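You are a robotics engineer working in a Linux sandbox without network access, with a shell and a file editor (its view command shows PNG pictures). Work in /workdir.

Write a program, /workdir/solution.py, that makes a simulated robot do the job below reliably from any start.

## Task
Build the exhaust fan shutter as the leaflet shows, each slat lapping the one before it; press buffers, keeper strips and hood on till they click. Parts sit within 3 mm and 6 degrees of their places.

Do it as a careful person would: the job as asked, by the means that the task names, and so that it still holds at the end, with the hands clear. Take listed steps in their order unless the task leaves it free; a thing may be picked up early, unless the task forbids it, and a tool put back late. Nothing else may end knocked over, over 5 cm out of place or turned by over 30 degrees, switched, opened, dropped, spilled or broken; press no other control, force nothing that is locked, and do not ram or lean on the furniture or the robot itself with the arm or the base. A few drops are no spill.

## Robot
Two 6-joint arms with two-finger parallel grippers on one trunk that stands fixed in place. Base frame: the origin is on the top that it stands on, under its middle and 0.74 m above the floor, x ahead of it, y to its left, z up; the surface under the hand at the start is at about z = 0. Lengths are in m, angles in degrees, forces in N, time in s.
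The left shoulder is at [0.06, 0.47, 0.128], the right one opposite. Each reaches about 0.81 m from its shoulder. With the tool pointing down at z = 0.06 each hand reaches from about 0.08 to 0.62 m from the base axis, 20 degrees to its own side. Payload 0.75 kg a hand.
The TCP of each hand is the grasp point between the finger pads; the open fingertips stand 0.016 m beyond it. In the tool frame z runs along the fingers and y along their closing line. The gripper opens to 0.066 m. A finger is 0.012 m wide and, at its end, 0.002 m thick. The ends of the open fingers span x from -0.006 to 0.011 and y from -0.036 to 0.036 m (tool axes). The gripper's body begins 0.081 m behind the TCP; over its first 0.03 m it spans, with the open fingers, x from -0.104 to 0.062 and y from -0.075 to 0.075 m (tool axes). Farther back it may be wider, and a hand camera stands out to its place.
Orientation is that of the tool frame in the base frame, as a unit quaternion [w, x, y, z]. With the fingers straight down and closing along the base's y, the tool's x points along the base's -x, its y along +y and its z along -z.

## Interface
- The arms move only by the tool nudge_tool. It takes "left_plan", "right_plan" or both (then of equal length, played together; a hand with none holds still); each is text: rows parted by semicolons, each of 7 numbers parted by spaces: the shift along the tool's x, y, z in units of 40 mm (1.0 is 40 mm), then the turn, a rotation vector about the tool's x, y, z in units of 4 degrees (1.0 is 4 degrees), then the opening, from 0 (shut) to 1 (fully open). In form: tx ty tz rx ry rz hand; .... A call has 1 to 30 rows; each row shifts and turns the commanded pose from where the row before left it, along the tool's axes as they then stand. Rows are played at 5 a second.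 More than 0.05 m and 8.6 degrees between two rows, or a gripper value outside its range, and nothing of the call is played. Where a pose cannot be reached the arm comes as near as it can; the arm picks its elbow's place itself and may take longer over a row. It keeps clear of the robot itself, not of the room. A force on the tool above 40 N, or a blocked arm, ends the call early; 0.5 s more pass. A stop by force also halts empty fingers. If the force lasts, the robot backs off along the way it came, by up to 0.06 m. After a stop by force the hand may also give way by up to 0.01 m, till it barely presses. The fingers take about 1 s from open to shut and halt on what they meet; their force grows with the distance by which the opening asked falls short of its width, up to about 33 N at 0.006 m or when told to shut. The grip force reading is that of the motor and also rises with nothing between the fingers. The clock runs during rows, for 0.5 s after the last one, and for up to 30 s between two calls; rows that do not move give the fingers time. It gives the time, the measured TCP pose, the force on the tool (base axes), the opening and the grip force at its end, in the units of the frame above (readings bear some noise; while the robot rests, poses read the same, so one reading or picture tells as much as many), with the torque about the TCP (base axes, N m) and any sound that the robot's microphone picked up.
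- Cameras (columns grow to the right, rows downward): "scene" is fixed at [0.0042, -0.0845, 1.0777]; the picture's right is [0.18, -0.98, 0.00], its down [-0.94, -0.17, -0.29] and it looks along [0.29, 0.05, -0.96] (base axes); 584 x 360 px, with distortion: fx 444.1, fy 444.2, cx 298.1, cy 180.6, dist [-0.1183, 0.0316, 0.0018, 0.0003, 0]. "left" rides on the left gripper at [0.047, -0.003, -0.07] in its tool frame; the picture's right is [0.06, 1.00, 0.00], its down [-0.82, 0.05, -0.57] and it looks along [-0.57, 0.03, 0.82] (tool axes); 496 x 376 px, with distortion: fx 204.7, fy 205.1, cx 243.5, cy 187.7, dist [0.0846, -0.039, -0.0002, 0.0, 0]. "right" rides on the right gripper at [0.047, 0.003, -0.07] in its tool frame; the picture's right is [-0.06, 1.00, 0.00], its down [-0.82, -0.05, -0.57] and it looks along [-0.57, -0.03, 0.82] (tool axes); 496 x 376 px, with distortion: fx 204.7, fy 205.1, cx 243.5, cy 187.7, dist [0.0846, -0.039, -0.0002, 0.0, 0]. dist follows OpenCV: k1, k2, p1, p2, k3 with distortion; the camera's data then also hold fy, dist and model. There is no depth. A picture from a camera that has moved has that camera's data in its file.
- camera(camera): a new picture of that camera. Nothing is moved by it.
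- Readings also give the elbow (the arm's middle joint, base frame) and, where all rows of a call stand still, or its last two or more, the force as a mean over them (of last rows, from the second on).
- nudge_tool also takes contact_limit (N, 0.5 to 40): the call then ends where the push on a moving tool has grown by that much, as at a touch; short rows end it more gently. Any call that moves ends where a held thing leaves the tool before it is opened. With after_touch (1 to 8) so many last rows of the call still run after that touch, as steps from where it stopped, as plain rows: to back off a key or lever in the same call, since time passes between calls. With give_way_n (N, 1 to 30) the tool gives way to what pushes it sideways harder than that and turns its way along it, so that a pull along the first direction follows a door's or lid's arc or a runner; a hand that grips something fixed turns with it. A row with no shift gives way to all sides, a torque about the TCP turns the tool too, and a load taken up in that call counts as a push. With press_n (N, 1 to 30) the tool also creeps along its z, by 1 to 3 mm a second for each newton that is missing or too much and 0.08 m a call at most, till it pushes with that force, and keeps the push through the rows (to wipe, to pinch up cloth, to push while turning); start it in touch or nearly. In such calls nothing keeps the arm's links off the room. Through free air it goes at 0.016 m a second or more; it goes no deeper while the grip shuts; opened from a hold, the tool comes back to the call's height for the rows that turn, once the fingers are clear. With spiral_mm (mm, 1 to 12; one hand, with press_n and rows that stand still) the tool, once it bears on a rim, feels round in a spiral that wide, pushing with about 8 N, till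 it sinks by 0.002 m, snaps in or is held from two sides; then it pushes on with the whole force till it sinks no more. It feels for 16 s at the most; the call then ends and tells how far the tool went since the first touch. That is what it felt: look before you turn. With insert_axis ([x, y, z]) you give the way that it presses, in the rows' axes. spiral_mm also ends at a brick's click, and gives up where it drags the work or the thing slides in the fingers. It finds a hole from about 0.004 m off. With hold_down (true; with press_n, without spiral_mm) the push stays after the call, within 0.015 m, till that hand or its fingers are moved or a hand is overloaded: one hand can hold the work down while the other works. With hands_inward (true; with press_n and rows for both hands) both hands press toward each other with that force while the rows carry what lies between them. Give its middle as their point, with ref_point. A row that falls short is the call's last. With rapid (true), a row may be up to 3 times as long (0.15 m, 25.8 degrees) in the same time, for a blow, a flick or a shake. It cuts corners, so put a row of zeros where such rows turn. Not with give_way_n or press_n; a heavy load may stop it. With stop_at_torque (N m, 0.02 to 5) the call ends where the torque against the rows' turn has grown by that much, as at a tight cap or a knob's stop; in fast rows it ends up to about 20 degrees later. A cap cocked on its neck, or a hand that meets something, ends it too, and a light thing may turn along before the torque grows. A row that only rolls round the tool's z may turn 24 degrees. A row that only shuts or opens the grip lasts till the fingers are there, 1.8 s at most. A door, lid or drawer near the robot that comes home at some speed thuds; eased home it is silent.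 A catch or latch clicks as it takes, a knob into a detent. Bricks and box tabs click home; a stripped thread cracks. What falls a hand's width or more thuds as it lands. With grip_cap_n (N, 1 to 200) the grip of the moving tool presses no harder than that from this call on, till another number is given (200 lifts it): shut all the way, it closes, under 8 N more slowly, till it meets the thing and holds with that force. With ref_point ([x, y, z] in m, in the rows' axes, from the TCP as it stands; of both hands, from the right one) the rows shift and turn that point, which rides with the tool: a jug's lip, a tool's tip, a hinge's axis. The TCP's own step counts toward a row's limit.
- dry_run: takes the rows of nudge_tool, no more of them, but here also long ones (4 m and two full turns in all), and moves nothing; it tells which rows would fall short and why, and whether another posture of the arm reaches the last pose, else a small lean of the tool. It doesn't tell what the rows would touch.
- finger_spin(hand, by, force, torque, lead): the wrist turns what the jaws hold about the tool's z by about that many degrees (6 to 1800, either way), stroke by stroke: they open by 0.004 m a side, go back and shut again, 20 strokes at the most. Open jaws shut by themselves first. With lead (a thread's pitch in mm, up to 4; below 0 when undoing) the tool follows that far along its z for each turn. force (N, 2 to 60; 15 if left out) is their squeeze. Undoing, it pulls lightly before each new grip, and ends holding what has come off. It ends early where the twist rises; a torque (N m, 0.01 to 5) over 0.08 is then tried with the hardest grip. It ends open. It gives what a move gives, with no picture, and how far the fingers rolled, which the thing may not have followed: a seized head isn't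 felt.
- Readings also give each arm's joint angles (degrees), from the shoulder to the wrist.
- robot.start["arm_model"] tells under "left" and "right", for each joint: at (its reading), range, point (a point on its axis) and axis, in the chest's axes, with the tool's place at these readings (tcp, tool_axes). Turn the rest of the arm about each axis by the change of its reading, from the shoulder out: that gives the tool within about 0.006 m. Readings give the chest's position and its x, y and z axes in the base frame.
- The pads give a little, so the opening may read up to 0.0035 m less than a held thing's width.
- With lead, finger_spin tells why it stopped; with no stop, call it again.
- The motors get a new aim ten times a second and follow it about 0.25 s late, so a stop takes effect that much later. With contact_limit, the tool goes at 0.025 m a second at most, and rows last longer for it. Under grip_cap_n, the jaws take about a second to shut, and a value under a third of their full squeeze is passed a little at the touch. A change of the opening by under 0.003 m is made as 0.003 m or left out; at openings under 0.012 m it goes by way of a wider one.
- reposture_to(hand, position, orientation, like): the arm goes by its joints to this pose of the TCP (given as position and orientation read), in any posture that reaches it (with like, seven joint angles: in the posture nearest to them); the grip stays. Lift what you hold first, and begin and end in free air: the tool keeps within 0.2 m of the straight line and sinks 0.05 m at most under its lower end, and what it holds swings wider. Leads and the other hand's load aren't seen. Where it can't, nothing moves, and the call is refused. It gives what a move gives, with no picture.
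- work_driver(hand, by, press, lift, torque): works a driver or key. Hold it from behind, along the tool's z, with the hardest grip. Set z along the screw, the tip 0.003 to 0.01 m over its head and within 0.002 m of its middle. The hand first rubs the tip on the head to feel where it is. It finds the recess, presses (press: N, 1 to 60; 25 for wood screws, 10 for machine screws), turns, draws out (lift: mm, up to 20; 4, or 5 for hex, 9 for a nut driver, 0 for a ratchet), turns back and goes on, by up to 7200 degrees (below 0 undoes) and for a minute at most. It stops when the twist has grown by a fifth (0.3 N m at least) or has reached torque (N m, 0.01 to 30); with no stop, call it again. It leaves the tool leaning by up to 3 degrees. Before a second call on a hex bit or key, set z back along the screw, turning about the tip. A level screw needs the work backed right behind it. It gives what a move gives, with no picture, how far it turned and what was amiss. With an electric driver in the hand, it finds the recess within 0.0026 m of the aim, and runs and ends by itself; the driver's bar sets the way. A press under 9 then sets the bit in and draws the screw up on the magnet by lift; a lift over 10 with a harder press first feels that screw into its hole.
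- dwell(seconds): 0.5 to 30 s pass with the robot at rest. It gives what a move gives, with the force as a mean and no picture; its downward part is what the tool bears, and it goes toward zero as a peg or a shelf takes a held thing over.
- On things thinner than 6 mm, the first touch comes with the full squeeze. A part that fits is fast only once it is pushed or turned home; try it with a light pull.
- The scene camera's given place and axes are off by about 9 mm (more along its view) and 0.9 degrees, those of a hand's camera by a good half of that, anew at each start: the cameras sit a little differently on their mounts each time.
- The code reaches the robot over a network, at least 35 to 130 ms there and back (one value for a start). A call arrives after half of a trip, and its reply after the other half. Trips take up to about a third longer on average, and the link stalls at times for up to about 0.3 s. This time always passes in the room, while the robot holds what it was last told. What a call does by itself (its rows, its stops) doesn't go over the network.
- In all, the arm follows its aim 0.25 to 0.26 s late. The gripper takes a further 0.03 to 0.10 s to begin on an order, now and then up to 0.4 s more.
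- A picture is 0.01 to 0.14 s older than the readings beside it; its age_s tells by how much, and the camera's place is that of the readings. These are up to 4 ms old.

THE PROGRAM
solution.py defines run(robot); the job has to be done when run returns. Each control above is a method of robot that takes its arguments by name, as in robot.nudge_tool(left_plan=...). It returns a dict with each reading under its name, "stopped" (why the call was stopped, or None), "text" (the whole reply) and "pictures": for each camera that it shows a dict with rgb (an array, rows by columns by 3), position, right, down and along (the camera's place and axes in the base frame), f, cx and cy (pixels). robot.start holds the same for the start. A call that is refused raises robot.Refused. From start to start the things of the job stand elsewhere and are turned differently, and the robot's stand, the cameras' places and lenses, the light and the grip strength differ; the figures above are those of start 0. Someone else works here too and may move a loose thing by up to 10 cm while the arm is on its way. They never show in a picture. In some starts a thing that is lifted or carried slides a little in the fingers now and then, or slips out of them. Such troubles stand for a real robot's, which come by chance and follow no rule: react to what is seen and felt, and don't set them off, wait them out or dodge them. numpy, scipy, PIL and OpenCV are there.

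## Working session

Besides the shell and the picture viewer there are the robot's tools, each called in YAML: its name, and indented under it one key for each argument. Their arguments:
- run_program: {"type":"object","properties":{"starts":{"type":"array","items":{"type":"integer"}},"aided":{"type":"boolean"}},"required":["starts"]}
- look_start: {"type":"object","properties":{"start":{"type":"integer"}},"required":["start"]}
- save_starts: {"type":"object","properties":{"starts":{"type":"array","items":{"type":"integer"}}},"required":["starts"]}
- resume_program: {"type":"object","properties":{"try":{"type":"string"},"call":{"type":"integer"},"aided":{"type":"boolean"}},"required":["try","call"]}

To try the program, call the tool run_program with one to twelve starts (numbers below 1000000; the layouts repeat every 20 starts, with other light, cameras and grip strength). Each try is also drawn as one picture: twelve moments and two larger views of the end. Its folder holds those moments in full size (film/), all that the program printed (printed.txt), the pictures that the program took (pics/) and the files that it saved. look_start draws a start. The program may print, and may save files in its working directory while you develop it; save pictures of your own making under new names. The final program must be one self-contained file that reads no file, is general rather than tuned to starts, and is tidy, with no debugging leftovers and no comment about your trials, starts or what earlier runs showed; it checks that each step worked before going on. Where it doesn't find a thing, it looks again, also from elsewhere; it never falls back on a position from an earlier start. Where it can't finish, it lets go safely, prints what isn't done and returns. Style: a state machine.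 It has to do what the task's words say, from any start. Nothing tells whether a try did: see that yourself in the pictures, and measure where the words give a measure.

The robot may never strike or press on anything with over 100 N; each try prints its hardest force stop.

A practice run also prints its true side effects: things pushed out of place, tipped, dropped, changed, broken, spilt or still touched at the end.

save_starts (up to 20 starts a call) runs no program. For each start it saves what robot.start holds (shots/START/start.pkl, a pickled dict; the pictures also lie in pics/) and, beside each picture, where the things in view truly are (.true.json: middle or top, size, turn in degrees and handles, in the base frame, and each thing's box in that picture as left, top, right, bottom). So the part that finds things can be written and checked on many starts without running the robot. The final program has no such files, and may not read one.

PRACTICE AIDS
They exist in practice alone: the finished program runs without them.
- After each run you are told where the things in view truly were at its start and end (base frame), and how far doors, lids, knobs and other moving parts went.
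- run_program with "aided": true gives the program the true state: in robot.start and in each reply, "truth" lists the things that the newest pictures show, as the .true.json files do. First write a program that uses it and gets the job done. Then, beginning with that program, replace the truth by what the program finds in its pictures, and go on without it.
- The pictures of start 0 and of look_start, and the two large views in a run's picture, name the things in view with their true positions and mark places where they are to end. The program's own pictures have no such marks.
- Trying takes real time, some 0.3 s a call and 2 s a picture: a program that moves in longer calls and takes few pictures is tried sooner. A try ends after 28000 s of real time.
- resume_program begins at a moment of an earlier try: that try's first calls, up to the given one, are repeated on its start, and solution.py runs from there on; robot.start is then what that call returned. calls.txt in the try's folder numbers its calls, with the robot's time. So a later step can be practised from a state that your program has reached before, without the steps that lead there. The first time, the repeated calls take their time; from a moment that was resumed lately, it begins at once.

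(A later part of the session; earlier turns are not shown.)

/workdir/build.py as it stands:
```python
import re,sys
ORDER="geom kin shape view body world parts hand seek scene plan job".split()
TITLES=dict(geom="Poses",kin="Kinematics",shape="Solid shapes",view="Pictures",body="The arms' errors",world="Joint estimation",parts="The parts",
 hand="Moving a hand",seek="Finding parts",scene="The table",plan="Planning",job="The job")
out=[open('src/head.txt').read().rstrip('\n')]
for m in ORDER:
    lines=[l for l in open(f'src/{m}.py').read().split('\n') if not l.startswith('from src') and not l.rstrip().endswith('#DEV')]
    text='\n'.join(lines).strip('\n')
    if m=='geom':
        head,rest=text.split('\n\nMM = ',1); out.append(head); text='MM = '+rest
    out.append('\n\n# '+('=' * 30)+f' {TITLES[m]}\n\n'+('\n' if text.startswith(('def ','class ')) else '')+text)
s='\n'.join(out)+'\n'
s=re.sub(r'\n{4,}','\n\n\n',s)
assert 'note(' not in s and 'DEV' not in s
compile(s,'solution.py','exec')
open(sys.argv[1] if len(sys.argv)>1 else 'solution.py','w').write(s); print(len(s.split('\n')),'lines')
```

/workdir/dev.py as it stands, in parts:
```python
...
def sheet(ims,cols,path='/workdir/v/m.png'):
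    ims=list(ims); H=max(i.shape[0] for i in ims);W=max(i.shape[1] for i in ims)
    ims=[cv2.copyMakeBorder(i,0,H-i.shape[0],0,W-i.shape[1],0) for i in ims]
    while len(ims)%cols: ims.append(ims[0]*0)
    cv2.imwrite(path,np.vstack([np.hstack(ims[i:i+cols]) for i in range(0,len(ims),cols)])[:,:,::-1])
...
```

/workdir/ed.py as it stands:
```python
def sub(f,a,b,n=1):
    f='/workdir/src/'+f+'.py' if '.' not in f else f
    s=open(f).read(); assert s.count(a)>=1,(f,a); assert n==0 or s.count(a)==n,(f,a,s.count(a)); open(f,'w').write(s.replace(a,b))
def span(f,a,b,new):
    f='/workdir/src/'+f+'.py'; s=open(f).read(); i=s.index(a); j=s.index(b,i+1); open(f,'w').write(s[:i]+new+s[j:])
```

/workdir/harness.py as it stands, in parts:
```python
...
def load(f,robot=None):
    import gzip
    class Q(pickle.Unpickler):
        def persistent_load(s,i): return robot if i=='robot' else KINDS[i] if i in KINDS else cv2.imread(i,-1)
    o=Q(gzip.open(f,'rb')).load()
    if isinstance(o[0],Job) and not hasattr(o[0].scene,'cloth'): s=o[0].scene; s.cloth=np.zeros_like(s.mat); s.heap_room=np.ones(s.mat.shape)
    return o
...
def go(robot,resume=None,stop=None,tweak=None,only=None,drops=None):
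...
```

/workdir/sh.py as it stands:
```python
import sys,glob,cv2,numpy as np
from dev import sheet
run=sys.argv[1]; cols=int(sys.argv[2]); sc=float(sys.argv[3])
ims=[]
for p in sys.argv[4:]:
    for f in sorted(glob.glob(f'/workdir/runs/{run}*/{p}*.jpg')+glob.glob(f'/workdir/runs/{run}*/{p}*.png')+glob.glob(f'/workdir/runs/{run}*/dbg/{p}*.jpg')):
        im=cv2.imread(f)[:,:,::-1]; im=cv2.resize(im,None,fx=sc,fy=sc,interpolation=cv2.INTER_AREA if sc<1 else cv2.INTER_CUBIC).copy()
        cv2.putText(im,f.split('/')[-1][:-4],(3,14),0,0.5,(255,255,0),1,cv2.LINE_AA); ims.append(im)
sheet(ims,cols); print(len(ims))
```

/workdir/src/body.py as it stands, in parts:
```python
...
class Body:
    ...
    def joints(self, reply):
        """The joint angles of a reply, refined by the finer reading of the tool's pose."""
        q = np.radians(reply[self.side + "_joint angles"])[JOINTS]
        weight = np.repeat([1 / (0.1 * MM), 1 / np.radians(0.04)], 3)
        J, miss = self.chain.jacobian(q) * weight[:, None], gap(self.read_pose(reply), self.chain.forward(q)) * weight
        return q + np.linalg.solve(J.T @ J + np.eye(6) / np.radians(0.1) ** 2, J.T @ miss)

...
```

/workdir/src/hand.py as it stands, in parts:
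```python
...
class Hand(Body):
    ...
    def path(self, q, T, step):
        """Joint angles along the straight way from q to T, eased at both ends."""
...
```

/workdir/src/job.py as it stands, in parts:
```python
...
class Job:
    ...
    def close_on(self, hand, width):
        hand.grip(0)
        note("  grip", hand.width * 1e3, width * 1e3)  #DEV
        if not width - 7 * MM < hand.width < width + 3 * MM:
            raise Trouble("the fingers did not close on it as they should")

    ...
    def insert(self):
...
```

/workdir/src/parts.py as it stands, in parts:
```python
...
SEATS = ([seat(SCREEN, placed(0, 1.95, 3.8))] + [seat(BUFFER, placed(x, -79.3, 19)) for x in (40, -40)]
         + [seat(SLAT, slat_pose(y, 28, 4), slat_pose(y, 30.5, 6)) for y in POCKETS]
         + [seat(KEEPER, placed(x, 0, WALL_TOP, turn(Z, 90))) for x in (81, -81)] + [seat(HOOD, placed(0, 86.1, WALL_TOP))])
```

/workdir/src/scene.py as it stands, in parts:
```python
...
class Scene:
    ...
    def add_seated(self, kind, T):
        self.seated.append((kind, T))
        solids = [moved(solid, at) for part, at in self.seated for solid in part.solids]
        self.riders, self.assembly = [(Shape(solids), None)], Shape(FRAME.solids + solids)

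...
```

```bash
cd /workdir; python - <<'EOF'
from ed import sub
sub('scene','''        if sheet.any():
            rows''','''        if sheet.any() and not self.seated:  # with the slats in, the frame can pass for a sheet
            rows''')
EOF
grep -A22 "224   pick" runs/050_start808/detail.txt | cut -c1-200; grep -h -B4 -A2 "grip 3[0-9]\.\|grip 2[0-9]\." runs/046_start7{03,06,08,10}/detail.txt | cut -c1-160 | grep -A5 -B4 "grip 3[456]" | grep -B4 -A1 "grip" | tail -60; ls runs/046_start708/ck | sed -n 5,12p; python sh.py 050_start808 3 0.6 'dbg/022[246]*'
```

```text
224   pick right 14 1 0.046 0 7 0 0.007
226   sight hood W0.95 m0.96 w0.88 c1.00 s0.5 n207 [-0.5  0.2  0.3 -0.   0.2  0. ]
228       lower 18.4 [-0.23 -2.84 18.18 -0.14  0.48  0.14] F [ 0.2 -0.3  2.2]
229       lower 16 [ 1.53 -2.19 15.82  0.39 -0.34  0.16] F [-0.4  0.2  1.1]
230       lower 11.7 [-0.25 -2.18 11.56  0.26  0.05 -0.17] F [0.9 0.6 0.4]
231       lower 8.12 [ 0.25 -1.71  7.98  0.25  0.14 -0.29] F [-0.5  0.2  2.8]
232       lower 5.14 [ 0.2   0.08  5.19  0.57  0.15 -0.31] F [-0.3  0.3  3.6]
233       lower 4.16 [-0.1   0.75  4.28  0.61  0.14 -0.07] F [0.2 0.1 8.6]
235   grip 29.7 37
235 PRINT hood, pick: the fingers did not close on it as they should
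235 STATE give_up hood 10 t=2173.4 real=976
235 PRINT Not done: hood
251       lower 10.6 [ 0.19 -0.66 10.67  0.38  0.32 -0.22] F [-0.4  0.5  1.1]
252       lower 7.84 [-0.29 -0.19  7.88  0.62  0.6  -0.23] F [ 0.  -0.4  1.1]
253       lower 4.62 [ 0.47  0.8   4.69  1.1   0.75 -0.15] F [-0.1 -0.2  0.9]
254       lower -0.148 [-0.98 -0.19 -0.12  0.39  0.5   0.24] F [1.2 0.  1. ]
255   grip 35.9 36.8
257   held W0.86 m0.86 w0.73 c0.98 s0.7 n380 [ 0.7  0.1  0.4  0.2 -0.7 -0.9]
--
292       lower 11.7 [-0.79  0.4  11.72  0.    0.62  0.23] F [-1.2 -0.8  1.3]
293       lower 8.77 [-0.06  0.54  8.76 -0.14  0.03  0.2 ] F [0.1 0.4 0.8]
294       lower 3.17 [-0.26  0.39  3.16 -0.14  0.04  0.19] F [ 0.  -0.5  0.9]
295       lower 0.478 [ 0.03  0.37  0.47 -0.14  0.04  0.18] F [0.2 0.6 0.3]
296   grip 35.9 36.8
298   held W0.88 m0.88 w0.80 c0.99 s1.2 n378 [ 0.6  1.5  1.1  0.3 -0.8 -0.7]
--
382       lower 9.61 [-0.88  0.1   9.65 -0.71 -1.62 -0.24] F [ 1.9 -1.  -0.2]
383       lower 5.29 [-1.21  0.56  5.33 -0.63 -1.39 -0.08] F [-0.6  0.   0.7]
384       lower 1.82 [-1.3   0.65  1.85 -0.43 -1.1  -0.1 ] F [-1.   0.8  2. ]
385       lower -0.508 [-1.21  0.24 -0.48 -0.43 -0.97 -0.1 ] F [-1.4  0.6  1.2]
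386   grip 35.9 36.8
388   held W0.89 m0.88 w0.81 c0.99 s0.4 n389 [ 0.3  0.2  0.5  0.3  1.  -0.3]
--
427       lower 12.3 [ 0.14  0.15 12.35 -0.18 -0.09  0.27] F [ 0.6 -0.5  0.2]
428       lower 9.23 [ 0.33  0.55  9.24 -0.15  0.    0.16] F [0.1 0.6 0.2]
429       lower 3.93 [ 0.41  0.52  3.94 -0.06  0.4   0.09] F [-1.   0.5  1. ]
430       lower -1.7 [-1.35 -0.8  -1.68 -0.32  1.17  0.07] F [-2.4  0.9  0.1]
431   grip 35.9 36.8
433   held W0.84 m0.85 w0.71 c0.96 s0.6 n389 [ 0.5 -0.1  0.3  0.  -1.6  0.8]
--
581       lower 10.2 [-0.75 -0.23 10.27  0.72 -1.19  0.23] F [0.3 0.  1.2]
582       lower 6.31 [-1.33 -0.34  6.34  0.88 -1.55  0.55] F [0.6 0.4 1.3]
583       lower 1.44 [-0.75  0.22  1.46  0.9  -1.87  0.54] F [-1.8 -0.4  6.6]
584       lower 1.43 [-0.65  0.22  1.46  0.89 -1.88  0.54] F [-3.3 -2.2  9.6]
586   grip 35.9 37.3
588   held W0.84 m0.87 w0.75 c0.89 s0.3 n200 [  0.3   2.3   6.3 -22.1   0.4  -0.2]
--
260       lower 12.3 [-1.07  0.24 12.35  0.62  0.62  0.03] F [-0.2  0.2  1.1]
261       lower 8.15 [ 0.48  0.09  8.21  0.82  0.45 -0.43] F [-0.6  0.1  0.6]
262       lower 4.42 [ 0.16  0.48  4.51  1.2   0.85 -0.49] F [-0.4  0.5  0.6]
263       lower 0.388 [ 0.74 -0.21  0.44  0.78  0.42 -0.4 ] F [-0.5 -0.3  1. ]
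264   grip 35.6 36.8
266   held W0.81 m0.82 w0.62 c0.99 s0.6 n390 [-0.1 -0.5  1.   0.1 -0.1  0.3]
--
550       lower 12.1 [ 3.65 -0.62 11.65 -0.6  -0.89 -0.45] F [0.8 1.2 0.5]
551       lower 7.2 [ 1.79 -0.55  7.11 -0.87 -1.08 -0.57] F [1.  0.  0.8]
552       lower 3.56 [ 0.88  0.19  3.5  -0.55 -1.2  -1.16] F [ 0.8 -1.9  6.6]
553       lower 3.41 [ 0.79  0.07  3.31 -0.3  -1.47 -1.19] F [ 0.6 -2.4  9.8]
555   grip 35.5 37.5
557   held W0.95 m0.96 w0.91 c0.95 s0.8 n204 [ 3.5 -0.5  3.8  0.7 15.8  0.9]
--
331       lower 12.5 [-0.25 -0.41 12.43 -0.4  -0.14 -0.12] F [0.5 0.5 2.5]
332       lower 7.77 [ 0.05  0.58  7.74 -0.41 -0.76  0.15] F [-0.9 -0.2  1.2]
333       lower 4.16 [-0.08  0.29  4.13 -0.41 -0.78  0.15] F [0.1 0.1 1.6]
334       lower -1.15 [-1.05  0.78 -1.16 -0.09 -0.27 -0.17] F [-1.7  0.9  0.6]
335   grip 35.7 36.9
337   held W0.88 m0.88 w0.78 c0.98 s0.5 n385 [ 0.3 -0.   0.4 -0.4  0.3 -0.3]
0045_pick.pkl
0063_route.pkl
0063_set_down.pkl
0075_find.pkl
0079_calibrate.pkl
0088_find.pkl
0092_pick.pkl
0103_insert.pkl
5
```

View /workdir/v/m.png

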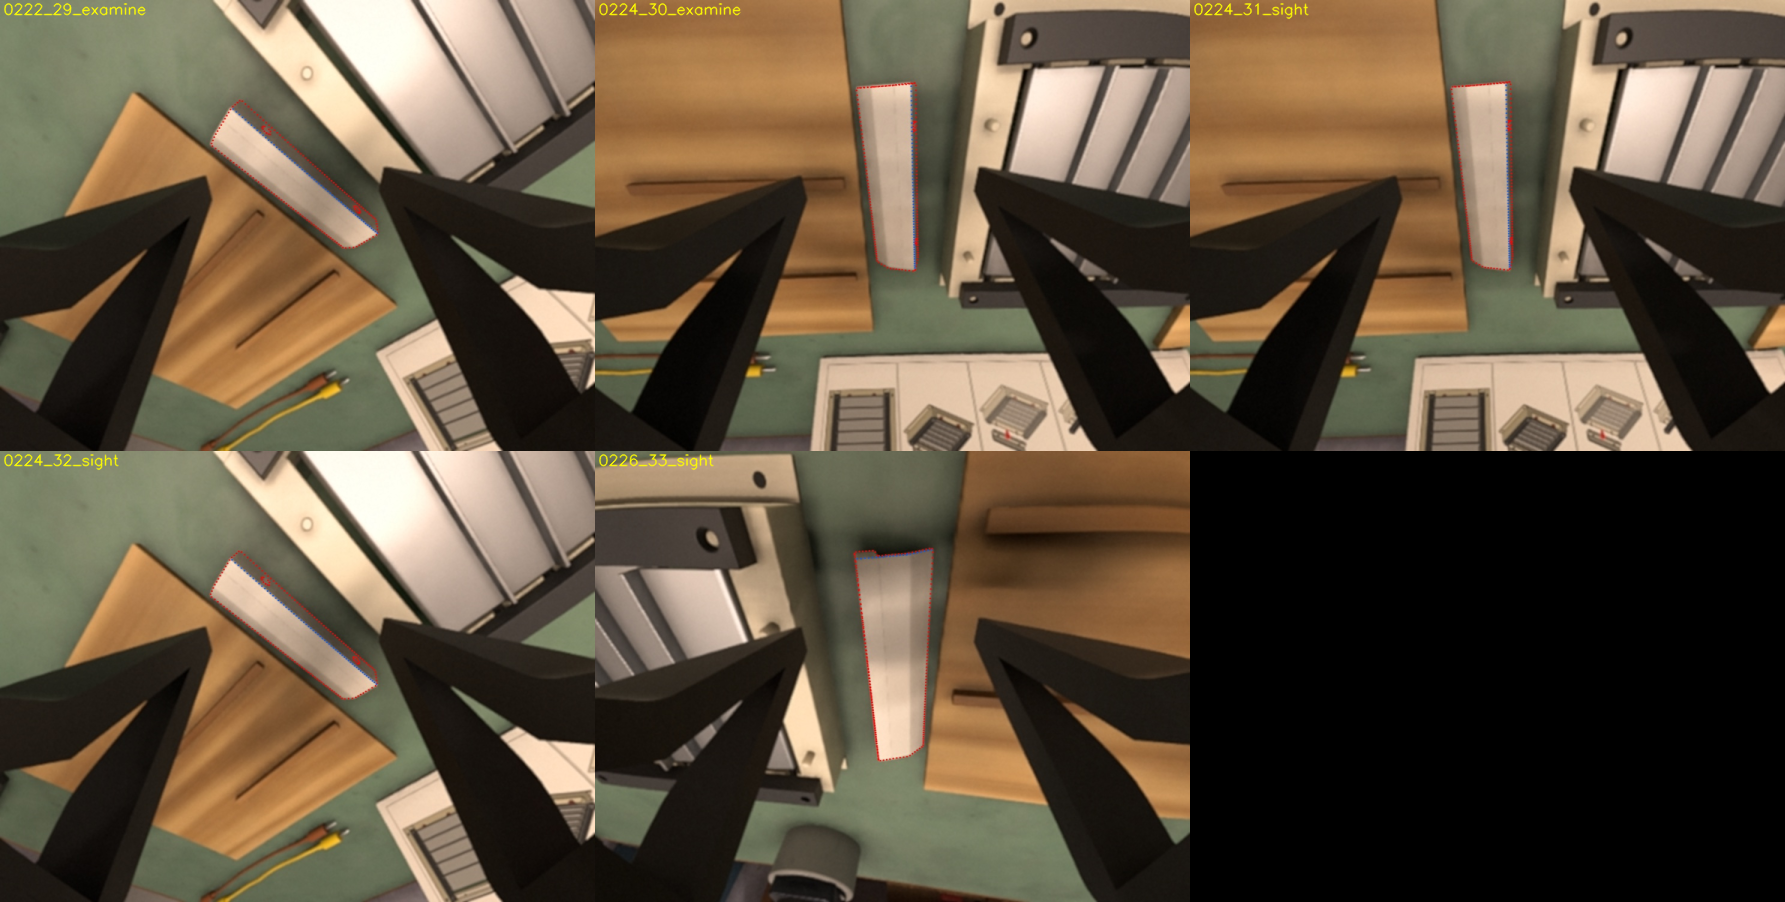

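```bash
cd /workdir; python - <<'EOF'
from ed import sub
sub('job','''        self.close_on(hand, width)
        self.held, self.askew, self.pokes, gripped''','''        self.plan.blocked += 1
        self.close_on(hand, width)
        self.plan.blocked = 0
        self.held, self.askew, self.pokes, gripped''')
sub('job','''        self.plan.failed.pop()
        self.plan.blocked = 0
''','''        self.plan.failed.pop()
''')
sub('plan','''# how often the fingers have met something on their way down to this part''','''# how often in a row the fingers have not got round this part''')
EOF
python build.py old/solution_051.py; cat > solution.py <<'EOF'
import sys; sys.path.insert(0,'/workdir')
import harness as H, pickle, numpy as np
class Wrap:
    def __init__(s,r): s.r=r; s.start=pickle.load(open('/workdir/shots/808/start.pkl','rb')); s.Refused=r.Refused
    def __getattr__(s,n): return getattr(s.r,n)
def tweak(job,state):
    for hand in job.hands:
        hand.reply=hand.robot.nudge_tool(**{hand.side+'_plan':'0 0 0 0 0 0 1;0 0 0 0 0 0 1'}); hand.q=hand.joints(hand.reply); hand.command=hand.sent=hand.q.copy()
    for seat in H.SEATS[:10]: job.scene.add_seated(seat.kind,seat.T)
    other,_=H.load('/workdir/runs/046_start708/ck/0092_pick.pkl')
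    job.scene.leaflet_foot,job.scene.leaflet_aside=other.scene.leaflet_foot,other.scene.leaflet_aside
    job.set_downs=3; job.setbacks=2
def run(robot):
    H.go(Wrap(robot), tweak=tweak)
EOF
```

```text
2330 lines
```

resume_program:
  try: "047_start808"
  call: 861
  aided: false

```text
start 808: the program ran to its end; ended at 1861 s after 130 calls; force stops 0; side effects: none; picture: runs/051_start808/film.png
truly, at the start (base frame, m): shutter frame middle [0.306, 0.036, 0.022], turned -88.0 degrees; shutter slat middle [0.184, 0.26, 0.024], turned -86.0 degrees; shutter slat middle [0.248, 0.265, 0.024], turned -86.0 degrees; shutter slat middle [0.312, 0.27, 0.024], turned -86.0 degrees; shutter slat middle [0.376, 0.274, 0.024], turned -86.0 degrees; shutter slat middle [0.44, 0.279, 0.024], turned -86.0 degrees; insect screen middle [0.297, -0.182, 0.024], turned -18.0 degrees; keeper strip middle [0.275, -0.317, 0.015], turned -90.0 degrees; keeper strip middle [0.244, -0.395, 0.014], turned -106.0 degrees; rain hood middle [0.456, -0.256, 0.011], turned 90.0 degrees; trim board middle [0.3, -0.255, 0.008], turned -90.0 degrees; slat board middle [0.313, 0.27, 0.011], turned -86.0 degrees; leaflet middle [0.585, 0.025, 0.133], turned -90.0 degrees; brown plug middle [0.477, -0.268, 0.006], turned -1.0 degrees; yellow plug middle [0.504, -0.268, 0.006], turned 0.0 degrees; brown lead middle [0.475, -0.395, 0.003]
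truly, at the end (base frame, m): shutter frame middle [0.277, 0.045, 0.022], turned 180.0 degrees; shutter slat middle [0.276, -0.006, 0.033], turned 180.0 degrees; shutter slat middle [0.278, 0.106, 0.033], turned 180.0 degrees; shutter slat middle [0.278, 0.078, 0.033], turned 180.0 degrees; shutter slat middle [0.277, 0.022, 0.033], turned 180.0 degrees; shutter slat middle [0.277, 0.05, 0.033], turned 180.0 degrees; insect screen middle [0.278, 0.043, 0.012], turned 0.0 degrees; keeper strip middle [0.196, 0.045, 0.04], turned 0.0 degrees; keeper strip middle [0.358, 0.045, 0.04], turned 180.0 degrees; rain hood middle [0.277, -0.041, 0.052], turned 180.0 degrees; slat board middle [0.313, 0.27, 0.011], turned -86.0 degrees; trim board middle [0.3, -0.255, 0.008], turned -90.0 degrees; brown lead middle [0.476, -0.395, 0.003]; brown plug middle [0.479, -0.268, 0.006], turned -1.0 degrees; yellow lead middle [0.505, -0.395, 0.003]; yellow plug middle [0.504, -0.268, 0.006], turned 0.0 degrees
51 hood, pick: something is in the fingers' way
63 hood, pick: something is in the fingers' way
end: seated 11 calls 130 t 1860.8 real 528 cpu 119 MB 280
```

```bash
cd /workdir; python build.py && python lint.py; grep "STATE\|drag\|grip" runs/051_start808/detail.txt | cut -c1-120 | tail -28; cp solution.py old/solution_052.py; cp -r src old/src_052
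```

```text
2330 lines
unused []
attrs never read set()
edges unused locals {'spacing'}
long []
[]
2 STATE begin frame 10 t=1555.1 real=3
3 STATE survey frame 10 t=1556.7 real=5
24 STATE find frame 10 t=1584.0 real=47
28 STATE calibrate frame 10 t=1608.1 real=118
37 STATE find hood 10 t=1659.0 real=169
45 STATE pick hood 10 t=1688.1 real=212
51 STATE recover hood 10 t=1699.2 real=229
53 STATE find hood 10 t=1702.0 real=234
57 STATE pick hood 10 t=1712.7 real=255
63 STATE recover hood 10 t=1723.7 real=271
65 STATE find hood 10 t=1726.5 real=275
69 STATE pick hood 10 t=1737.2 real=295
69 STATE drag_clear hood 10 t=1737.2 real=295
76   drag [-0.   -0.04  0.  ] [-3.1 -5.1 10.9]
77   dragged [ -0.22 -34.86   0.79   2.68   3.11  -2.93] [ 2.2  3.9 -0.6]
79 STATE find hood 10 t=1756.1 real=315
85 STATE pick hood 10 t=1776.8 real=355
101   grip 17.7 24.6
103 STATE route hood 10 t=1811.7 real=412
103 STATE insert hood 10 t=1811.7 real=412
118 STATE release hood 10 t=1836.3 real=476
127 STATE check hood 10 t=1854.7 real=520
129 STATE next_part hood 11 t=1856.9 real=525
```

run_program:
  starts: [812,813,814,815,816,817,818,819,820,823,825,828]
  aided: false

```text
start 812: the program ran to its end; ended at 1125 s after 657 calls; force stops 0; side effects: none; picture: runs/052_start812/film.png
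truly, at the start (base frame, m): shutter frame middle [0.336, 0.027, 0.022], turned -96.0 degrees; shutter slat middle [0.159, 0.257, 0.024], turned -88.0 degrees; shutter slat middle [0.223, 0.259, 0.024], turned -88.0 degrees; shutter slat middle [0.287, 0.262, 0.024], turned -88.0 degrees; shutter slat middle [0.351, 0.265, 0.024], turned -88.0 degrees; shutter slat middle [0.415, 0.267, 0.024], turned -88.0 degrees; insect screen middle [0.314, -0.203, 0.024], turned -92.0 degrees; keeper strip middle [0.296, -0.313, 0.015], turned 79.0 degrees; keeper strip middle [0.259, -0.452, 0.011], turned 157.0 degrees; rain hood middle [0.495, -0.249, 0.011], turned -35.0 degrees; trim board middle [0.298, -0.252, 0.008], turned -92.0 degrees; brown plug middle [0.473, -0.271, 0.006], turned -2.0 degrees; yellow plug middle [0.501, -0.272, 0.006], turned -2.0 degrees; leaflet middle [0.585, 0.025, 0.133], turned -90.0 degrees; slat board middle [0.288, 0.262, 0.011], turned -88.0 degrees; brown lead middle [0.468, -0.398, 0.003]
truly, at the end (base frame, m): shutter frame middle [0.272, 0.047, 0.022], turned -179.0 degrees; shutter slat middle [0.272, 0.024, 0.033], turned -179.0 degrees; shutter slat middle [0.272, 0.08, 0.033], turned -179.0 degrees; shutter slat middle [0.271, 0.108, 0.033], turned -179.0 degrees; shutter slat middle [0.272, 0.052, 0.033], turned -179.0 degrees; shutter slat middle [0.274, -0.004, 0.033], turned -179.0 degrees; insect screen middle [0.272, 0.045, 0.012], turned 1.0 degrees; keeper strip middle [0.353, 0.048, 0.04], turned -179.0 degrees; keeper strip middle [0.191, 0.045, 0.04], turned 1.0 degrees; rain hood middle [0.273, -0.039, 0.052], turned -179.0 degrees; slat board middle [0.288, 0.262, 0.011], turned -88.0 degrees; trim board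 middle [0.298, -0.252, 0.008], turned -92.0 degrees; brown lead middle [0.468, -0.398, 0.003]; brown plug middle [0.473, -0.271, 0.006], turned -2.0 degrees; yellow lead middle [0.498, -0.4, 0.003]; yellow plug middle [0.5, -0.273, 0.006], turned 0.0 degrees
hood, pick: the right arm was stopped: stopped in row 7 (right hand): the held thing left the tool; the commanded pose is now the measured one

start 813: the program ran to its end; ended at 1162 s after 716 calls; force stops 0; side effects: none; picture: runs/052_start813/film.png
truly, at the start (base frame, m): shutter frame middle [0.368, 0.076, 0.022], turned 73.0 degrees; shutter slat middle [0.218, 0.321, 0.024], turned -89.0 degrees; shutter slat middle [0.282, 0.322, 0.024], turned -89.0 degrees; shutter slat middle [0.346, 0.322, 0.024], turned -89.0 degrees; shutter slat middle [0.41, 0.323, 0.024], turned -89.0 degrees; shutter slat middle [0.474, 0.324, 0.024], turned -89.0 degrees; insect screen middle [0.365, -0.155, 0.024], turned -90.0 degrees; rubber buffer middle [0.281, -0.337, 0.015], turned 34.0 degrees; keeper strip middle [0.392, -0.323, 0.015], turned 70.0 degrees; keeper strip middle [0.278, -0.422, 0.006], turned -100.0 degrees; rain hood middle [0.475, -0.175, 0.027], turned -90.0 degrees; trim board middle [0.35, -0.205, 0.008], turned -90.0 degrees; slat board middle [0.347, 0.322, 0.011], turned -89.0 degrees; brown plug middle [0.525, -0.218, 0.006], turned 0.0 degrees; yellow plug middle [0.554, -0.218, 0.006], turned 0.0 degrees; leaflet middle [0.647, 0.105, 0.133], turned -90.0 degrees
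truly, at the end (base frame, m): shutter frame middle [0.272, 0.047, 0.022], turned -178.0 degrees; shutter slat middle [0.273, -0.003, 0.033], turned -178.0 degrees; shutter slat middle [0.27, 0.108, 0.033], turned -178.0 degrees; shutter slat middle [0.272, 0.025, 0.033], turned -178.0 degrees; shutter slat middle [0.272, 0.053, 0.033], turned -178.0 degrees; shutter slat middle [0.27, 0.08, 0.033], turned -178.0 degrees; insect screen middle [0.271, 0.045, 0.012], turned 2.0 degrees; keeper strip middle [0.191, 0.044, 0.04], turned -178.0 degrees; keeper strip middle [0.353, 0.05, 0.04], turned -178.0 degrees; rain hood middle [0.275, -0.039, 0.052], turned -178.0 degrees; slat board middle [0.347, 0.322, 0.011], turned -89.0 degrees; trim board middle [0.35, -0.205, 0.008], turned -90.0 degrees; brown lead middle [0.525, -0.345, 0.003]; brown plug middle [0.525, -0.218, 0.006], turned 0.0 degrees; brown plug middle [0.525, -0.472, 0.006], turned 0.0 degrees; yellow lead middle [0.555, -0.345, 0.003]

start 814: the program ran to its end; ended at 1310 s after 712 calls; force stops 0; side effects: none; picture: runs/052_start814/film.png
truly, at the start (base frame, m): shutter frame middle [0.279, 0.029, 0.022], turned -88.0 degrees; shutter slat middle [0.164, 0.25, 0.024], turned -88.0 degrees; shutter slat middle [0.228, 0.252, 0.024], turned -88.0 degrees; shutter slat middle [0.291, 0.255, 0.024], turned -88.0 degrees; shutter slat middle [0.355, 0.257, 0.024], turned -88.0 degrees; shutter slat middle [0.419, 0.259, 0.024], turned -88.0 degrees; insect screen middle [0.315, -0.205, 0.024], turned -90.0 degrees; keeper strip middle [0.275, -0.317, 0.015], turned -90.0 degrees; keeper strip middle [0.303, -0.396, 0.014], turned -73.0 degrees; rain hood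 middle [0.425, -0.225, 0.027], turned -90.0 degrees; trim board middle [0.3, -0.255, 0.008], turned -90.0 degrees; brown plug middle [0.475, -0.268, 0.006], turned 0.0 degrees; yellow plug middle [0.504, -0.268, 0.006], turned 0.0 degrees; slat board middle [0.292, 0.255, 0.011], turned -88.0 degrees; leaflet middle [0.586, 0.135, 0.133], turned -93.0 degrees; brown lead middle [0.475, -0.395, 0.003]
truly, at the end (base frame, m): shutter frame middle [0.273, 0.042, 0.022], turned -180.0 degrees; shutter slat middle [0.273, -0.01, 0.033], turned -180.0 degrees; shutter slat middle [0.274, 0.047, 0.033], turned -180.0 degrees; shutter slat middle [0.273, 0.075, 0.033], turned -180.0 degrees; shutter slat middle [0.273, 0.103, 0.033], turned -180.0 degrees; shutter slat middle [0.275, 0.019, 0.033], turned -180.0 degrees; insect screen middle [0.274, 0.04, 0.012], turned -1.0 degrees; keeper strip middle [0.192, 0.041, 0.04], turned 0.0 degrees; keeper strip middle [0.354, 0.042, 0.04], turned -180.0 degrees; rain hood middle [0.274, -0.044, 0.052], turned -180.0 degrees; slat board middle [0.292, 0.255, 0.011], turned -88.0 degrees; trim board middle [0.3, -0.254, 0.008], turned -90.0 degrees; brown lead middle [0.475, -0.395, 0.003]; brown plug middle [0.475, -0.268, 0.006], turned 0.0 degrees; yellow lead middle [0.505, -0.395, 0.003]; yellow plug middle [0.504, -0.268, 0.006], turned 0.0 degrees
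frame, pick: it is not where it was
buffer, find: not found

start 815: the program ran to its end; ended at 1122 s after 664 calls; force stops 0; side effects: none; picture: runs/052_start815/film.png
truly, at the start (base frame, m): shutter frame middle [0.331, 0.083, 0.022], turned -91.0 degrees; shutter slat middle [0.233, 0.318, 0.024], turned -93.0 degrees; shutter slat middle [0.296, 0.315, 0.024], turned -93.0 degrees; shutter slat middle [0.36, 0.312, 0.024], turned -93.0 degrees; shutter slat middle [0.424, 0.309, 0.024], turned -93.0 degrees; shutter slat middle [0.488, 0.306, 0.024], turned -93.0 degrees; insect screen middle [0.37, -0.17, 0.024], turned -93.0 degrees; rubber buffer middle [0.228, -0.102, 0.015], turned -72.0 degrees; rubber buffer middle [0.292, -0.269, 0.015], turned 53.0 degrees; keeper strip middle [0.206, -0.3, 0.015], turned -21.0 degrees; keeper strip middle [0.38, -0.412, 0.011], turned 39.0 degrees; rain hood middle [0.479, -0.194, 0.027], turned -93.0 degrees; trim board middle [0.353, -0.219, 0.008], turned -93.0 degrees; slat board middle [0.361, 0.312, 0.011], turned -93.0 degrees; brown plug middle [0.525, -0.218, 0.006], turned 0.0 degrees; yellow plug middle [0.554, -0.218, 0.006], turned 0.0 degrees
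truly, at the end (base frame, m): shutter frame middle [0.273, 0.047, 0.022], turned -180.0 degrees; shutter slat middle [0.273, 0.024, 0.033], turned -180.0 degrees; shutter slat middle [0.274, 0.081, 0.033], turned -180.0 degrees; shutter slat middle [0.273, 0.109, 0.033], turned -180.0 degrees; shutter slat middle [0.273, 0.053, 0.033], turned -180.0 degrees; shutter slat middle [0.272, -0.004, 0.033], turned 180.0 degrees; insect screen middle [0.273, 0.044, 0.012], turned 0.0 degrees; keeper strip middle [0.354, 0.047, 0.04], turned -180.0 degrees; keeper strip middle [0.192, 0.047, 0.04], turned -180.0 degrees; rain hood middle [0.273, -0.039, 0.052], turned 180.0 degrees; slat board middle [0.361, 0.312, 0.011], turned -93.0 degrees; trim board middle [0.353, -0.219, 0.008], turned -93.0 degrees; brown lead middle [0.525, -0.345, 0.003]; brown plug middle [0.525, -0.218, 0.006], turned 0.0 degrees; brown plug middle [0.525, -0.472, 0.006], turned 0.0 degrees; yellow lead middle [0.555, -0.345, 0.003]
frame, pick: it is not where it was

start 816: the program ran to its end; ended at 1093 s after 658 calls; force stops 0; side effects: none; picture: runs/052_start816/film.png
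truly, at the start (base frame, m): shutter frame middle [0.412, 0.068, 0.022], turned -87.0 degrees; shutter slat middle [0.219, 0.291, 0.024], turned -88.0 degrees; shutter slat middle [0.283, 0.293, 0.024], turned -88.0 degrees; shutter slat middle [0.347, 0.295, 0.024], turned -88.0 degrees; shutter slat middle [0.411, 0.296, 0.024], turned -88.0 degrees; shutter slat middle [0.475, 0.298, 0.024], turned -88.0 degrees; insect screen middle [0.365, -0.155, 0.024], turned -90.0 degrees; rubber buffer middle [0.201, -0.106, 0.006], turned -110.0 degrees; rubber buffer middle [0.238, -0.21, 0.015], turned -70.0 degrees; keeper strip middle [0.325, -0.267, 0.015], turned -90.0 degrees; keeper strip middle [0.29, -0.433, 0.006], turned -66.0 degrees; rain hood middle [0.475, -0.175, 0.027], turned -90.0 degrees; trim board middle [0.35, -0.205, 0.008], turned -90.0 degrees; slat board middle [0.347, 0.295, 0.011], turned -88.0 degrees; brown plug middle [0.525, -0.218, 0.006], turned 0.0 degrees; yellow plug middle [0.554, -0.218, 0.006], turned 0.0 degrees
truly, at the end (base frame, m): shutter frame middle [0.27, 0.042, 0.022], turned 180.0 degrees; shutter slat middle [0.27, 0.02, 0.033], turned 180.0 degrees; shutter slat middle [0.271, 0.048, 0.033], turned 180.0 degrees; shutter slat middle [0.27, 0.076, 0.033], turned 180.0 degrees; shutter slat middle [0.271, 0.104, 0.033], turned 180.0 degrees; shutter slat middle [0.271, -0.008, 0.033], turned 180.0 degrees; keeper strip middle [0.189, 0.042, 0.04], turned 0.0 degrees; keeper strip middle [0.351, 0.041, 0.04], turned 0.0 degrees; rain hood middle [0.27, -0.044, 0.052], turned -180.0 degrees; slat board middle [0.347, 0.295, 0.011], turned -88.0 degrees; trim board middle [0.35, -0.205, 0.008], turned -90.0 degrees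; brown lead middle [0.525, -0.345, 0.003]; brown plug middle [0.525, -0.218, 0.006], turned 0.0 degrees; brown plug middle [0.525, -0.472, 0.006], turned 0.0 degrees; yellow lead middle [0.555, -0.345, 0.003]; yellow plug middle [0.554, -0.218, 0.006], turned 0.0 degrees
keeper strip, pick: the right arm was stopped: stopped in row 6 (right hand): the held thing left the tool; the commanded pose is now the measured one

start 817: the program ran to its end; ended at 1242 s after 696 calls; force stops 0; side effects: none; picture: runs/052_start817/film.png
truly, at the start (base frame, m): shutter frame middle [0.31, 0.062, 0.022], turned 94.0 degrees; shutter slat middle [0.203, 0.297, 0.024], turned -90.0 degrees; shutter slat middle [0.267, 0.296, 0.024], turned -90.0 degrees; shutter slat middle [0.331, 0.296, 0.024], turned -90.0 degrees; shutter slat middle [0.395, 0.295, 0.024], turned -90.0 degrees; shutter slat middle [0.459, 0.295, 0.024], turned -90.0 degrees; insect screen middle [0.365, -0.155, 0.024], turned -90.0 degrees; rubber buffer middle [0.244, -0.146, 0.015], turned -152.0 degrees; rubber buffer middle [0.355, -0.318, 0.015], turned 88.0 degrees; keeper strip middle [0.325, -0.267, 0.015], turned -90.0 degrees; keeper strip middle [0.226, -0.317, 0.015], turned -92.0 degrees; rain hood middle [0.492, -0.206, 0.014], turned -82.0 degrees; trim board middle [0.35, -0.205, 0.008], turned -90.0 degrees; slat board middle [0.331, 0.296, 0.011], turned -90.0 degrees; brown plug middle [0.526, -0.218, 0.006], turned 0.0 degrees; leaflet middle [0.64, 0.106, 0.133], turned -89.0 degrees
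truly, at the end (base frame, m): shutter frame middle [0.277, 0.033, 0.022], turned 180.0 degrees; shutter slat middle [0.277, 0.01, 0.033], turned 180.0 degrees; shutter slat middle [0.276, -0.019, 0.033], turned 180.0 degrees; shutter slat middle [0.277, 0.094, 0.033], turned 180.0 degrees; shutter slat middle [0.276, 0.038, 0.033], turned 180.0 degrees; shutter slat middle [0.278, 0.066, 0.033], turned 180.0 degrees; insect screen middle [0.277, 0.029, 0.012], turned 180.0 degrees; keeper strip middle [0.196, 0.033, 0.04], turned 0.0 degrees; keeper strip middle [0.358, 0.032, 0.04], turned 0.0 degrees; rain hood middle [0.277, -0.053, 0.052], turned 180.0 degrees; slat board middle [0.331, 0.296, 0.011], turned -90.0 degrees; trim board middle [0.35, -0.205, 0.008], turned -90.0 degrees; brown lead middle [0.525, -0.345, 0.003]; brown plug middle [0.526, -0.218, 0.006], turned 0.0 degrees; brown plug middle [0.526, -0.472, 0.006], turned 0.0 degrees; yellow lead middle [0.555, -0.345, 0.003]
slat, insert: the left arm was stopped: stopped in row 4 (left hand): the held thing left the tool; the commanded pose is now the measured one
slat, insert: it does not sit in the fingers as it should
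slat, find: not found

start 818: the program ran to its end; ended at 1178 s after 667 calls; force stops 0; side effects: none; picture: runs/052_start818/film.png
truly, at the start (base frame, m): shutter frame middle [0.365, 0.071, 0.022], turned -7.0 degrees; shutter slat middle [0.242, 0.31, 0.024], turned -90.0 degrees; shutter slat middle [0.306, 0.31, 0.024], turned -90.0 degrees; shutter slat middle [0.37, 0.31, 0.024], turned -90.0 degrees; shutter slat middle [0.434, 0.31, 0.024], turned -90.0 degrees; shutter slat middle [0.498, 0.31, 0.024], turned -90.0 degrees; insect screen middle [0.365, -0.155, 0.024], turned -90.0 degrees; keeper strip middle [0.2, -0.295, 0.014], turned -83.0 degrees; keeper strip middle [0.355, -0.378, 0.011], turned -120.0 degrees; rain hood middle [0.573, -0.193, 0.011], turned 3.0 degrees; trim board middle [0.35, -0.205, 0.008], turned -90.0 degrees; brown plug middle [0.529, -0.214, 0.006], turned -2.0 degrees; yellow plug middle [0.558, -0.215, 0.006], turned -1.0 degrees; brown lead middle [0.525, -0.341, 0.003]; slat board middle [0.37, 0.31, 0.011], turned -90.0 degrees; yellow lead middle [0.555, -0.342, 0.003]
truly, at the end (base frame, m): shutter frame middle [0.274, 0.05, 0.022], turned -173.0 degrees; shutter slat middle [0.274, 0.055, 0.033], turned -173.0 degrees; shutter slat middle [0.27, 0.084, 0.033], turned -173.0 degrees; shutter slat middle [0.277, 0.028, 0.033], turned -173.0 degrees; shutter slat middle [0.267, 0.111, 0.033], turned -173.0 degrees; shutter slat middle [0.279, 0.0, 0.033], turned -173.0 degrees; insect screen middle [0.275, 0.049, 0.012], turned -173.0 degrees; keeper strip middle [0.354, 0.06, 0.04], turned -173.0 degrees; keeper strip middle [0.193, 0.04, 0.04], turned 7.0 degrees;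 rain hood middle [0.284, -0.035, 0.052], turned -173.0 degrees; slat board middle [0.37, 0.31, 0.011], turned -90.0 degrees; trim board middle [0.35, -0.205, 0.008], turned -90.0 degrees; brown lead middle [0.525, -0.343, 0.003]; brown plug middle [0.522, -0.47, 0.006], turned -1.0 degrees; brown plug middle [0.528, -0.216, 0.006], turned -1.0 degrees; yellow lead middle [0.555, -0.342, 0.003]
slat, pick: the left arm was stopped: stopped in row 7 (left hand): the held thing left the tool; the commanded pose is now the measured one

start 819: the program ran to its end; ended at 1092 s after 686 calls; force stops 0; side effects: none; picture: runs/052_start819/film.png
truly, at the start (base frame, m): shutter frame middle [0.29, 0.091, 0.022], turned 180.0 degrees; shutter slat middle [0.235, 0.319, 0.024], turned -93.0 degrees; shutter slat middle [0.299, 0.316, 0.024], turned -93.0 degrees; shutter slat middle [0.363, 0.312, 0.024], turned -93.0 degrees; shutter slat middle [0.433, 0.293, 0.024], turned -95.0 degrees; shutter slat middle [0.491, 0.305, 0.024], turned -93.0 degrees; insect screen middle [0.365, -0.155, 0.024], turned -90.0 degrees; rubber buffer middle [0.245, -0.175, 0.015], turned -90.0 degrees; keeper strip middle [0.292, -0.253, 0.015], turned -93.0 degrees; keeper strip middle [0.37, -0.346, 0.014], turned 59.0 degrees; rain hood middle [0.475, -0.175, 0.027], turned -90.0 degrees; trim board middle [0.35, -0.205, 0.008], turned -90.0 degrees; slat board middle [0.364, 0.312, 0.011], turned -93.0 degrees; brown plug middle [0.525, -0.218, 0.006], turned 0.0 degrees; yellow plug middle [0.554, -0.218, 0.006], turned 0.0 degrees; leaflet middle [0.643, 0.073, 0.133], turned -89.0 degrees
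truly, at the end (base frame, m): shutter frame middle [0.276, 0.051, 0.022], turned -173.0 degrees; shutter slat middle [0.275, 0.056, 0.033], turned -173.0 degrees; shutter slat middle [0.271, 0.084, 0.033], turned -173.0 degrees; shutter slat middle [0.269, 0.112, 0.033], turned -173.0 degrees; shutter slat middle [0.278, 0.028, 0.033], turned -173.0 degrees; shutter slat middle [0.282, 0.001, 0.033], turned -173.0 degrees; insect screen middle [0.275, 0.049, 0.012], turned -173.0 degrees; rubber buffer middle [0.226, 0.124, 0.025], turned 138.0 degrees; keeper strip middle [0.356, 0.061, 0.04], turned 7.0 degrees; keeper strip middle [0.195, 0.04, 0.04], turned 7.0 degrees; rain hood middle [0.287, -0.035, 0.052], turned -172.0 degrees; slat board middle [0.364, 0.312, 0.011], turned -93.0 degrees; trim board middle [0.35, -0.205, 0.008], turned -90.0 degrees; brown lead middle [0.525, -0.345, 0.003]; brown plug middle [0.525, -0.218, 0.006], turned 0.0 degrees; brown plug middle [0.525, -0.472, 0.006], turned 0.0 degrees
keeper strip, pick: the fingers did not close on it as they should
keeper strip, insert: the right arm was stopped: stopped in row 10 (right hand): the held thing left the tool; the commanded pose is now the measured one

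start 820: the program ran to its end; ended at 1213 s after 733 calls; force stops 0; side effects: none; picture: runs/052_start820/film.png
truly, at the start (base frame, m): shutter frame middle [0.337, 0.089, 0.022], turned -85.0 degrees; shutter slat middle [0.241, 0.31, 0.024], turned -90.0 degrees; shutter slat middle [0.305, 0.31, 0.024], turned -90.0 degrees; shutter slat middle [0.369, 0.31, 0.024], turned -90.0 degrees; shutter slat middle [0.433, 0.31, 0.024], turned -90.0 degrees; shutter slat middle [0.497, 0.31, 0.024], turned -90.0 degrees; insect screen middle [0.327, -0.14, 0.024], turned -61.0 degrees; rubber buffer middle [0.462, -0.103, 0.015], turned -167.0 degrees; rubber buffer middle [0.285, -0.37, 0.006], turned -96.0 degrees; keeper strip middle [0.325, -0.267, 0.015], turned -90.0 degrees; keeper strip middle [0.327, -0.415, 0.011], turned -178.0 degrees; rain hood middle [0.472, -0.314, 0.016], turned -78.0 degrees; trim board middle [0.35, -0.205, 0.008], turned -90.0 degrees; slat board middle [0.37, 0.31, 0.011], turned -90.0 degrees; brown plug middle [0.525, -0.218, 0.006], turned 0.0 degrees; yellow plug middle [0.554, -0.218, 0.006], turned 0.0 degrees
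truly, at the end (base frame, m): shutter frame middle [0.266, 0.058, 0.022], turned -174.0 degrees; shutter slat middle [0.268, 0.036, 0.033], turned -174.0 degrees; shutter slat middle [0.264, 0.091, 0.033], turned -174.0 degrees; shutter slat middle [0.26, 0.12, 0.033], turned -174.0 degrees; shutter slat middle [0.266, 0.064, 0.033], turned -174.0 degrees; shutter slat middle [0.271, 0.007, 0.033], turned -174.0 degrees; insect screen middle [0.267, 0.057, 0.012], turned -174.0 degrees; keeper strip middle [0.347, 0.067, 0.04], turned 6.0 degrees; keeper strip middle [0.186, 0.05, 0.04], turned 6.0 degrees; rain hood middle [0.276, -0.027, 0.052], turned -174.0 degrees; slat board middle [0.37, 0.31, 0.011], turned -90.0 degrees; trim board middle [0.35, -0.205, 0.008], turned -90.0 degrees; brown lead middle [0.525, -0.345, 0.003]; brown plug middle [0.525, -0.218, 0.006], turned 0.0 degrees; brown plug middle [0.525, -0.472, 0.006], turned 0.0 degrees; yellow lead middle [0.555, -0.345, 0.003]

start 823: the program ran to its end; ended at 2325 s after 1192 calls; force stops 0; side effects: none; picture: runs/052_start823/film.png
truly, at the start (base frame, m): shutter frame middle [0.257, 0.071, 0.022], turned 22.0 degrees; shutter slat middle [0.207, 0.293, 0.017], turned -124.0 degrees; shutter slat middle [0.305, 0.31, 0.024], turned -90.0 degrees; shutter slat middle [0.369, 0.31, 0.024], turned -90.0 degrees; shutter slat middle [0.433, 0.31, 0.024], turned -90.0 degrees; shutter slat middle [0.497, 0.31, 0.024], turned -90.0 degrees; insect screen middle [0.377, -0.162, 0.024], turned -91.0 degrees; rubber buffer middle [0.275, -0.125, 0.015], turned 150.0 degrees; rubber buffer middle [0.403, -0.326, 0.015], turned -80.0 degrees; keeper strip middle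 [0.335, -0.273, 0.015], turned -91.0 degrees; keeper strip middle [0.335, -0.414, 0.011], turned 16.0 degrees; rain hood middle [0.535, -0.197, 0.017], turned 178.0 degrees; slat board middle [0.37, 0.31, 0.011], turned -90.0 degrees; trim board middle [0.361, -0.211, 0.008], turned -91.0 degrees; leaflet middle [0.635, 0.075, 0.133], turned -90.0 degrees; brown plug middle [0.525, -0.218, 0.006], turned 0.0 degrees
truly, at the end (base frame, m): shutter frame middle [0.275, 0.023, 0.022], turned -175.0 degrees; shutter slat middle [0.274, 0.029, 0.033], turned -175.0 degrees; shutter slat middle [0.271, 0.056, 0.033], turned -175.0 degrees; shutter slat middle [0.277, -0.028, 0.033], turned -175.0 degrees; shutter slat middle [0.27, 0.085, 0.033], turned -175.0 degrees; shutter slat middle [0.277, 0.001, 0.033], turned -175.0 degrees; keeper strip middle [0.194, 0.016, 0.04], turned 5.0 degrees; keeper strip middle [0.355, 0.029, 0.04], turned -175.0 degrees; rain hood middle [0.281, -0.063, 0.052], turned -175.0 degrees; slat board middle [0.37, 0.311, 0.011], turned -90.0 degrees; trim board middle [0.362, -0.214, 0.008], turned -91.0 degrees; brown lead middle [0.525, -0.345, 0.003]; brown plug middle [0.526, -0.472, 0.006], turned 0.0 degrees; brown plug middle [0.526, -0.218, 0.006], turned 0.0 degrees; yellow lead middle [0.555, -0.345, 0.003]; yellow plug middle [0.554, -0.472, 0.006], turned 0.0 degrees
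slat, insert: the left arm was stopped: stopped in row 10 (left hand): the held thing left the tool; the commanded pose is now the measured one
slat, hand_over: the fingers did not close on it as they should
slat, pick: the fingers did not close on it as they should
slat, pick: the fingers did not close on it as they should
slat, pick: something is in the fingers' way
slat, pick: the fingers did not close on it as they should
slat, pick: the fingers did not close on it as they should
slat, pick: something is in the fingers' way
hood, hand_over: the right arm was stopped: stopped in row 10 (right hand): the held thing left the tool; the commanded pose is now the measured one

start 825: the program ran to its end; ended at 1170 s after 754 calls; force stops 0; side effects: none; picture: runs/052_start825/film.png
truly, at the start (base frame, m): shutter frame middle [0.347, 0.02, 0.022], turned -100.0 degrees; shutter slat middle [0.191, 0.26, 0.024], turned -90.0 degrees; shutter slat middle [0.255, 0.26, 0.024], turned -90.0 degrees; shutter slat middle [0.319, 0.26, 0.024], turned -90.0 degrees; shutter slat middle [0.383, 0.26, 0.024], turned -90.0 degrees; shutter slat middle [0.447, 0.26, 0.024], turned -90.0 degrees; insect screen middle [0.317, -0.219, 0.024], turned -89.0 degrees; keeper strip middle [0.279, -0.331, 0.015], turned -89.0 degrees; keeper strip middle [0.28, -0.381, 0.015], turned -89.0 degrees; rain hood middle [0.427, -0.236, 0.027], turned -89.0 degrees; leaflet middle [0.593, 0.029, 0.133], turned -90.0 degrees; slat board middle [0.32, 0.26, 0.011], turned -90.0 degrees; trim board middle [0.303, -0.269, 0.008], turned -89.0 degrees; brown plug middle [0.475, -0.268, 0.006], turned 0.0 degrees; yellow plug middle [0.504, -0.268, 0.006],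 turned 0.0 degrees; brown lead middle [0.475, -0.395, 0.003]
truly, at the end (base frame, m): shutter frame middle [0.276, 0.046, 0.022], turned 180.0 degrees; shutter slat middle [0.276, 0.023, 0.033], turned 180.0 degrees; shutter slat middle [0.276, 0.051, 0.033], turned 180.0 degrees; shutter slat middle [0.276, 0.107, 0.033], turned 180.0 degrees; shutter slat middle [0.277, 0.079, 0.033], turned 180.0 degrees; shutter slat middle [0.277, -0.005, 0.033], turned 180.0 degrees; insect screen middle [0.277, 0.043, 0.012], turned 179.0 degrees; rubber buffer middle [0.316, 0.124, 0.025], turned -68.0 degrees; rubber buffer middle [0.236, 0.125, 0.025], turned -97.0 degrees; keeper strip middle [0.357, 0.045, 0.04], turned 0.0 degrees; keeper strip middle [0.195, 0.046, 0.04], turned 0.0 degrees; rain hood middle [0.276, -0.04, 0.052], turned 180.0 degrees; trim board middle [0.303, -0.269, 0.008], turned -89.0 degrees; slat board middle [0.32, 0.26, 0.011], turned -90.0 degrees; brown lead middle [0.475, -0.395, 0.003]; brown plug middle [0.475, -0.268, 0.006], turned 0.0 degrees
keeper strip, pick: it is not where it was

start 828: the program ran to its end; ended at 1110 s after 661 calls; force stops 1, the hardest at 40 N; side effects: none; picture: runs/052_start828/film.png
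truly, at the start (base frame, m): shutter frame middle [0.306, 0.036, 0.022], turned -88.0 degrees; shutter slat middle [0.184, 0.26, 0.024], turned -86.0 degrees; shutter slat middle [0.248, 0.265, 0.024], turned -86.0 degrees; shutter slat middle [0.312, 0.27, 0.024], turned -86.0 degrees; shutter slat middle [0.376, 0.274, 0.024], turned -86.0 degrees; shutter slat middle [0.44, 0.279, 0.024], turned -86.0 degrees; insect screen middle [0.297, -0.182, 0.024], turned -18.0 degrees; keeper strip middle [0.275, -0.317, 0.015], turned -90.0 degrees; keeper strip middle [0.244, -0.395, 0.014], turned -106.0 degrees; rain hood middle [0.456, -0.256, 0.011], turned 90.0 degrees; trim board middle [0.3, -0.255, 0.008], turned -90.0 degrees; slat board middle [0.313, 0.27, 0.011], turned -86.0 degrees; brown plug middle [0.477, -0.268, 0.006], turned -1.0 degrees; yellow plug middle [0.504, -0.268, 0.006], turned 0.0 degrees; leaflet middle [0.585, 0.025, 0.133], turned -90.0 degrees; brown lead middle [0.475, -0.395, 0.003]
truly, at the end (base frame, m): shutter frame middle [0.277, 0.04, 0.022], turned -180.0 degrees; shutter slat middle [0.276, 0.018, 0.033], turned -180.0 degrees; shutter slat middle [0.277, 0.073, 0.033], turned -180.0 degrees; shutter slat middle [0.276, 0.102, 0.033], turned -180.0 degrees; shutter slat middle [0.278, -0.011, 0.033], turned -180.0 degrees; shutter slat middle [0.276, 0.045, 0.033], turned -180.0 degrees; insect screen middle [0.277, 0.038, 0.012], turned -180.0 degrees; keeper strip middle [0.196, 0.04, 0.04], turned 0.0 degrees; keeper strip middle [0.358, 0.04, 0.04], turned -180.0 degrees; rain hood middle [0.277, -0.046, 0.052], turned -180.0 degrees; slat board middle [0.312, 0.27, 0.011], turned -86.0 degrees; trim board middle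 [0.3, -0.255, 0.008], turned -90.0 degrees; brown lead middle [0.475, -0.395, 0.003]; brown plug middle [0.477, -0.268, 0.006], turned -1.0 degrees; yellow lead middle [0.505, -0.395, 0.003]; yellow plug middle [0.504, -0.268, 0.006], turned 0.0 degrees
insect screen, pick: the right arm was stopped: stopped in row 7 (right hand): the held thing left the tool; the commanded pose is now the measured one
insect screen, pick: the right arm was stopped: stopped in row 7 (right hand): the held thing left the tool; the commanded pose is now the measured one
keeper strip, release: the right arm was stopped: stopped in row 6 (right hand): the force on the tool passed its limit at 40 N (the readings are from after the stop); the commanded pose is now the measured one
```

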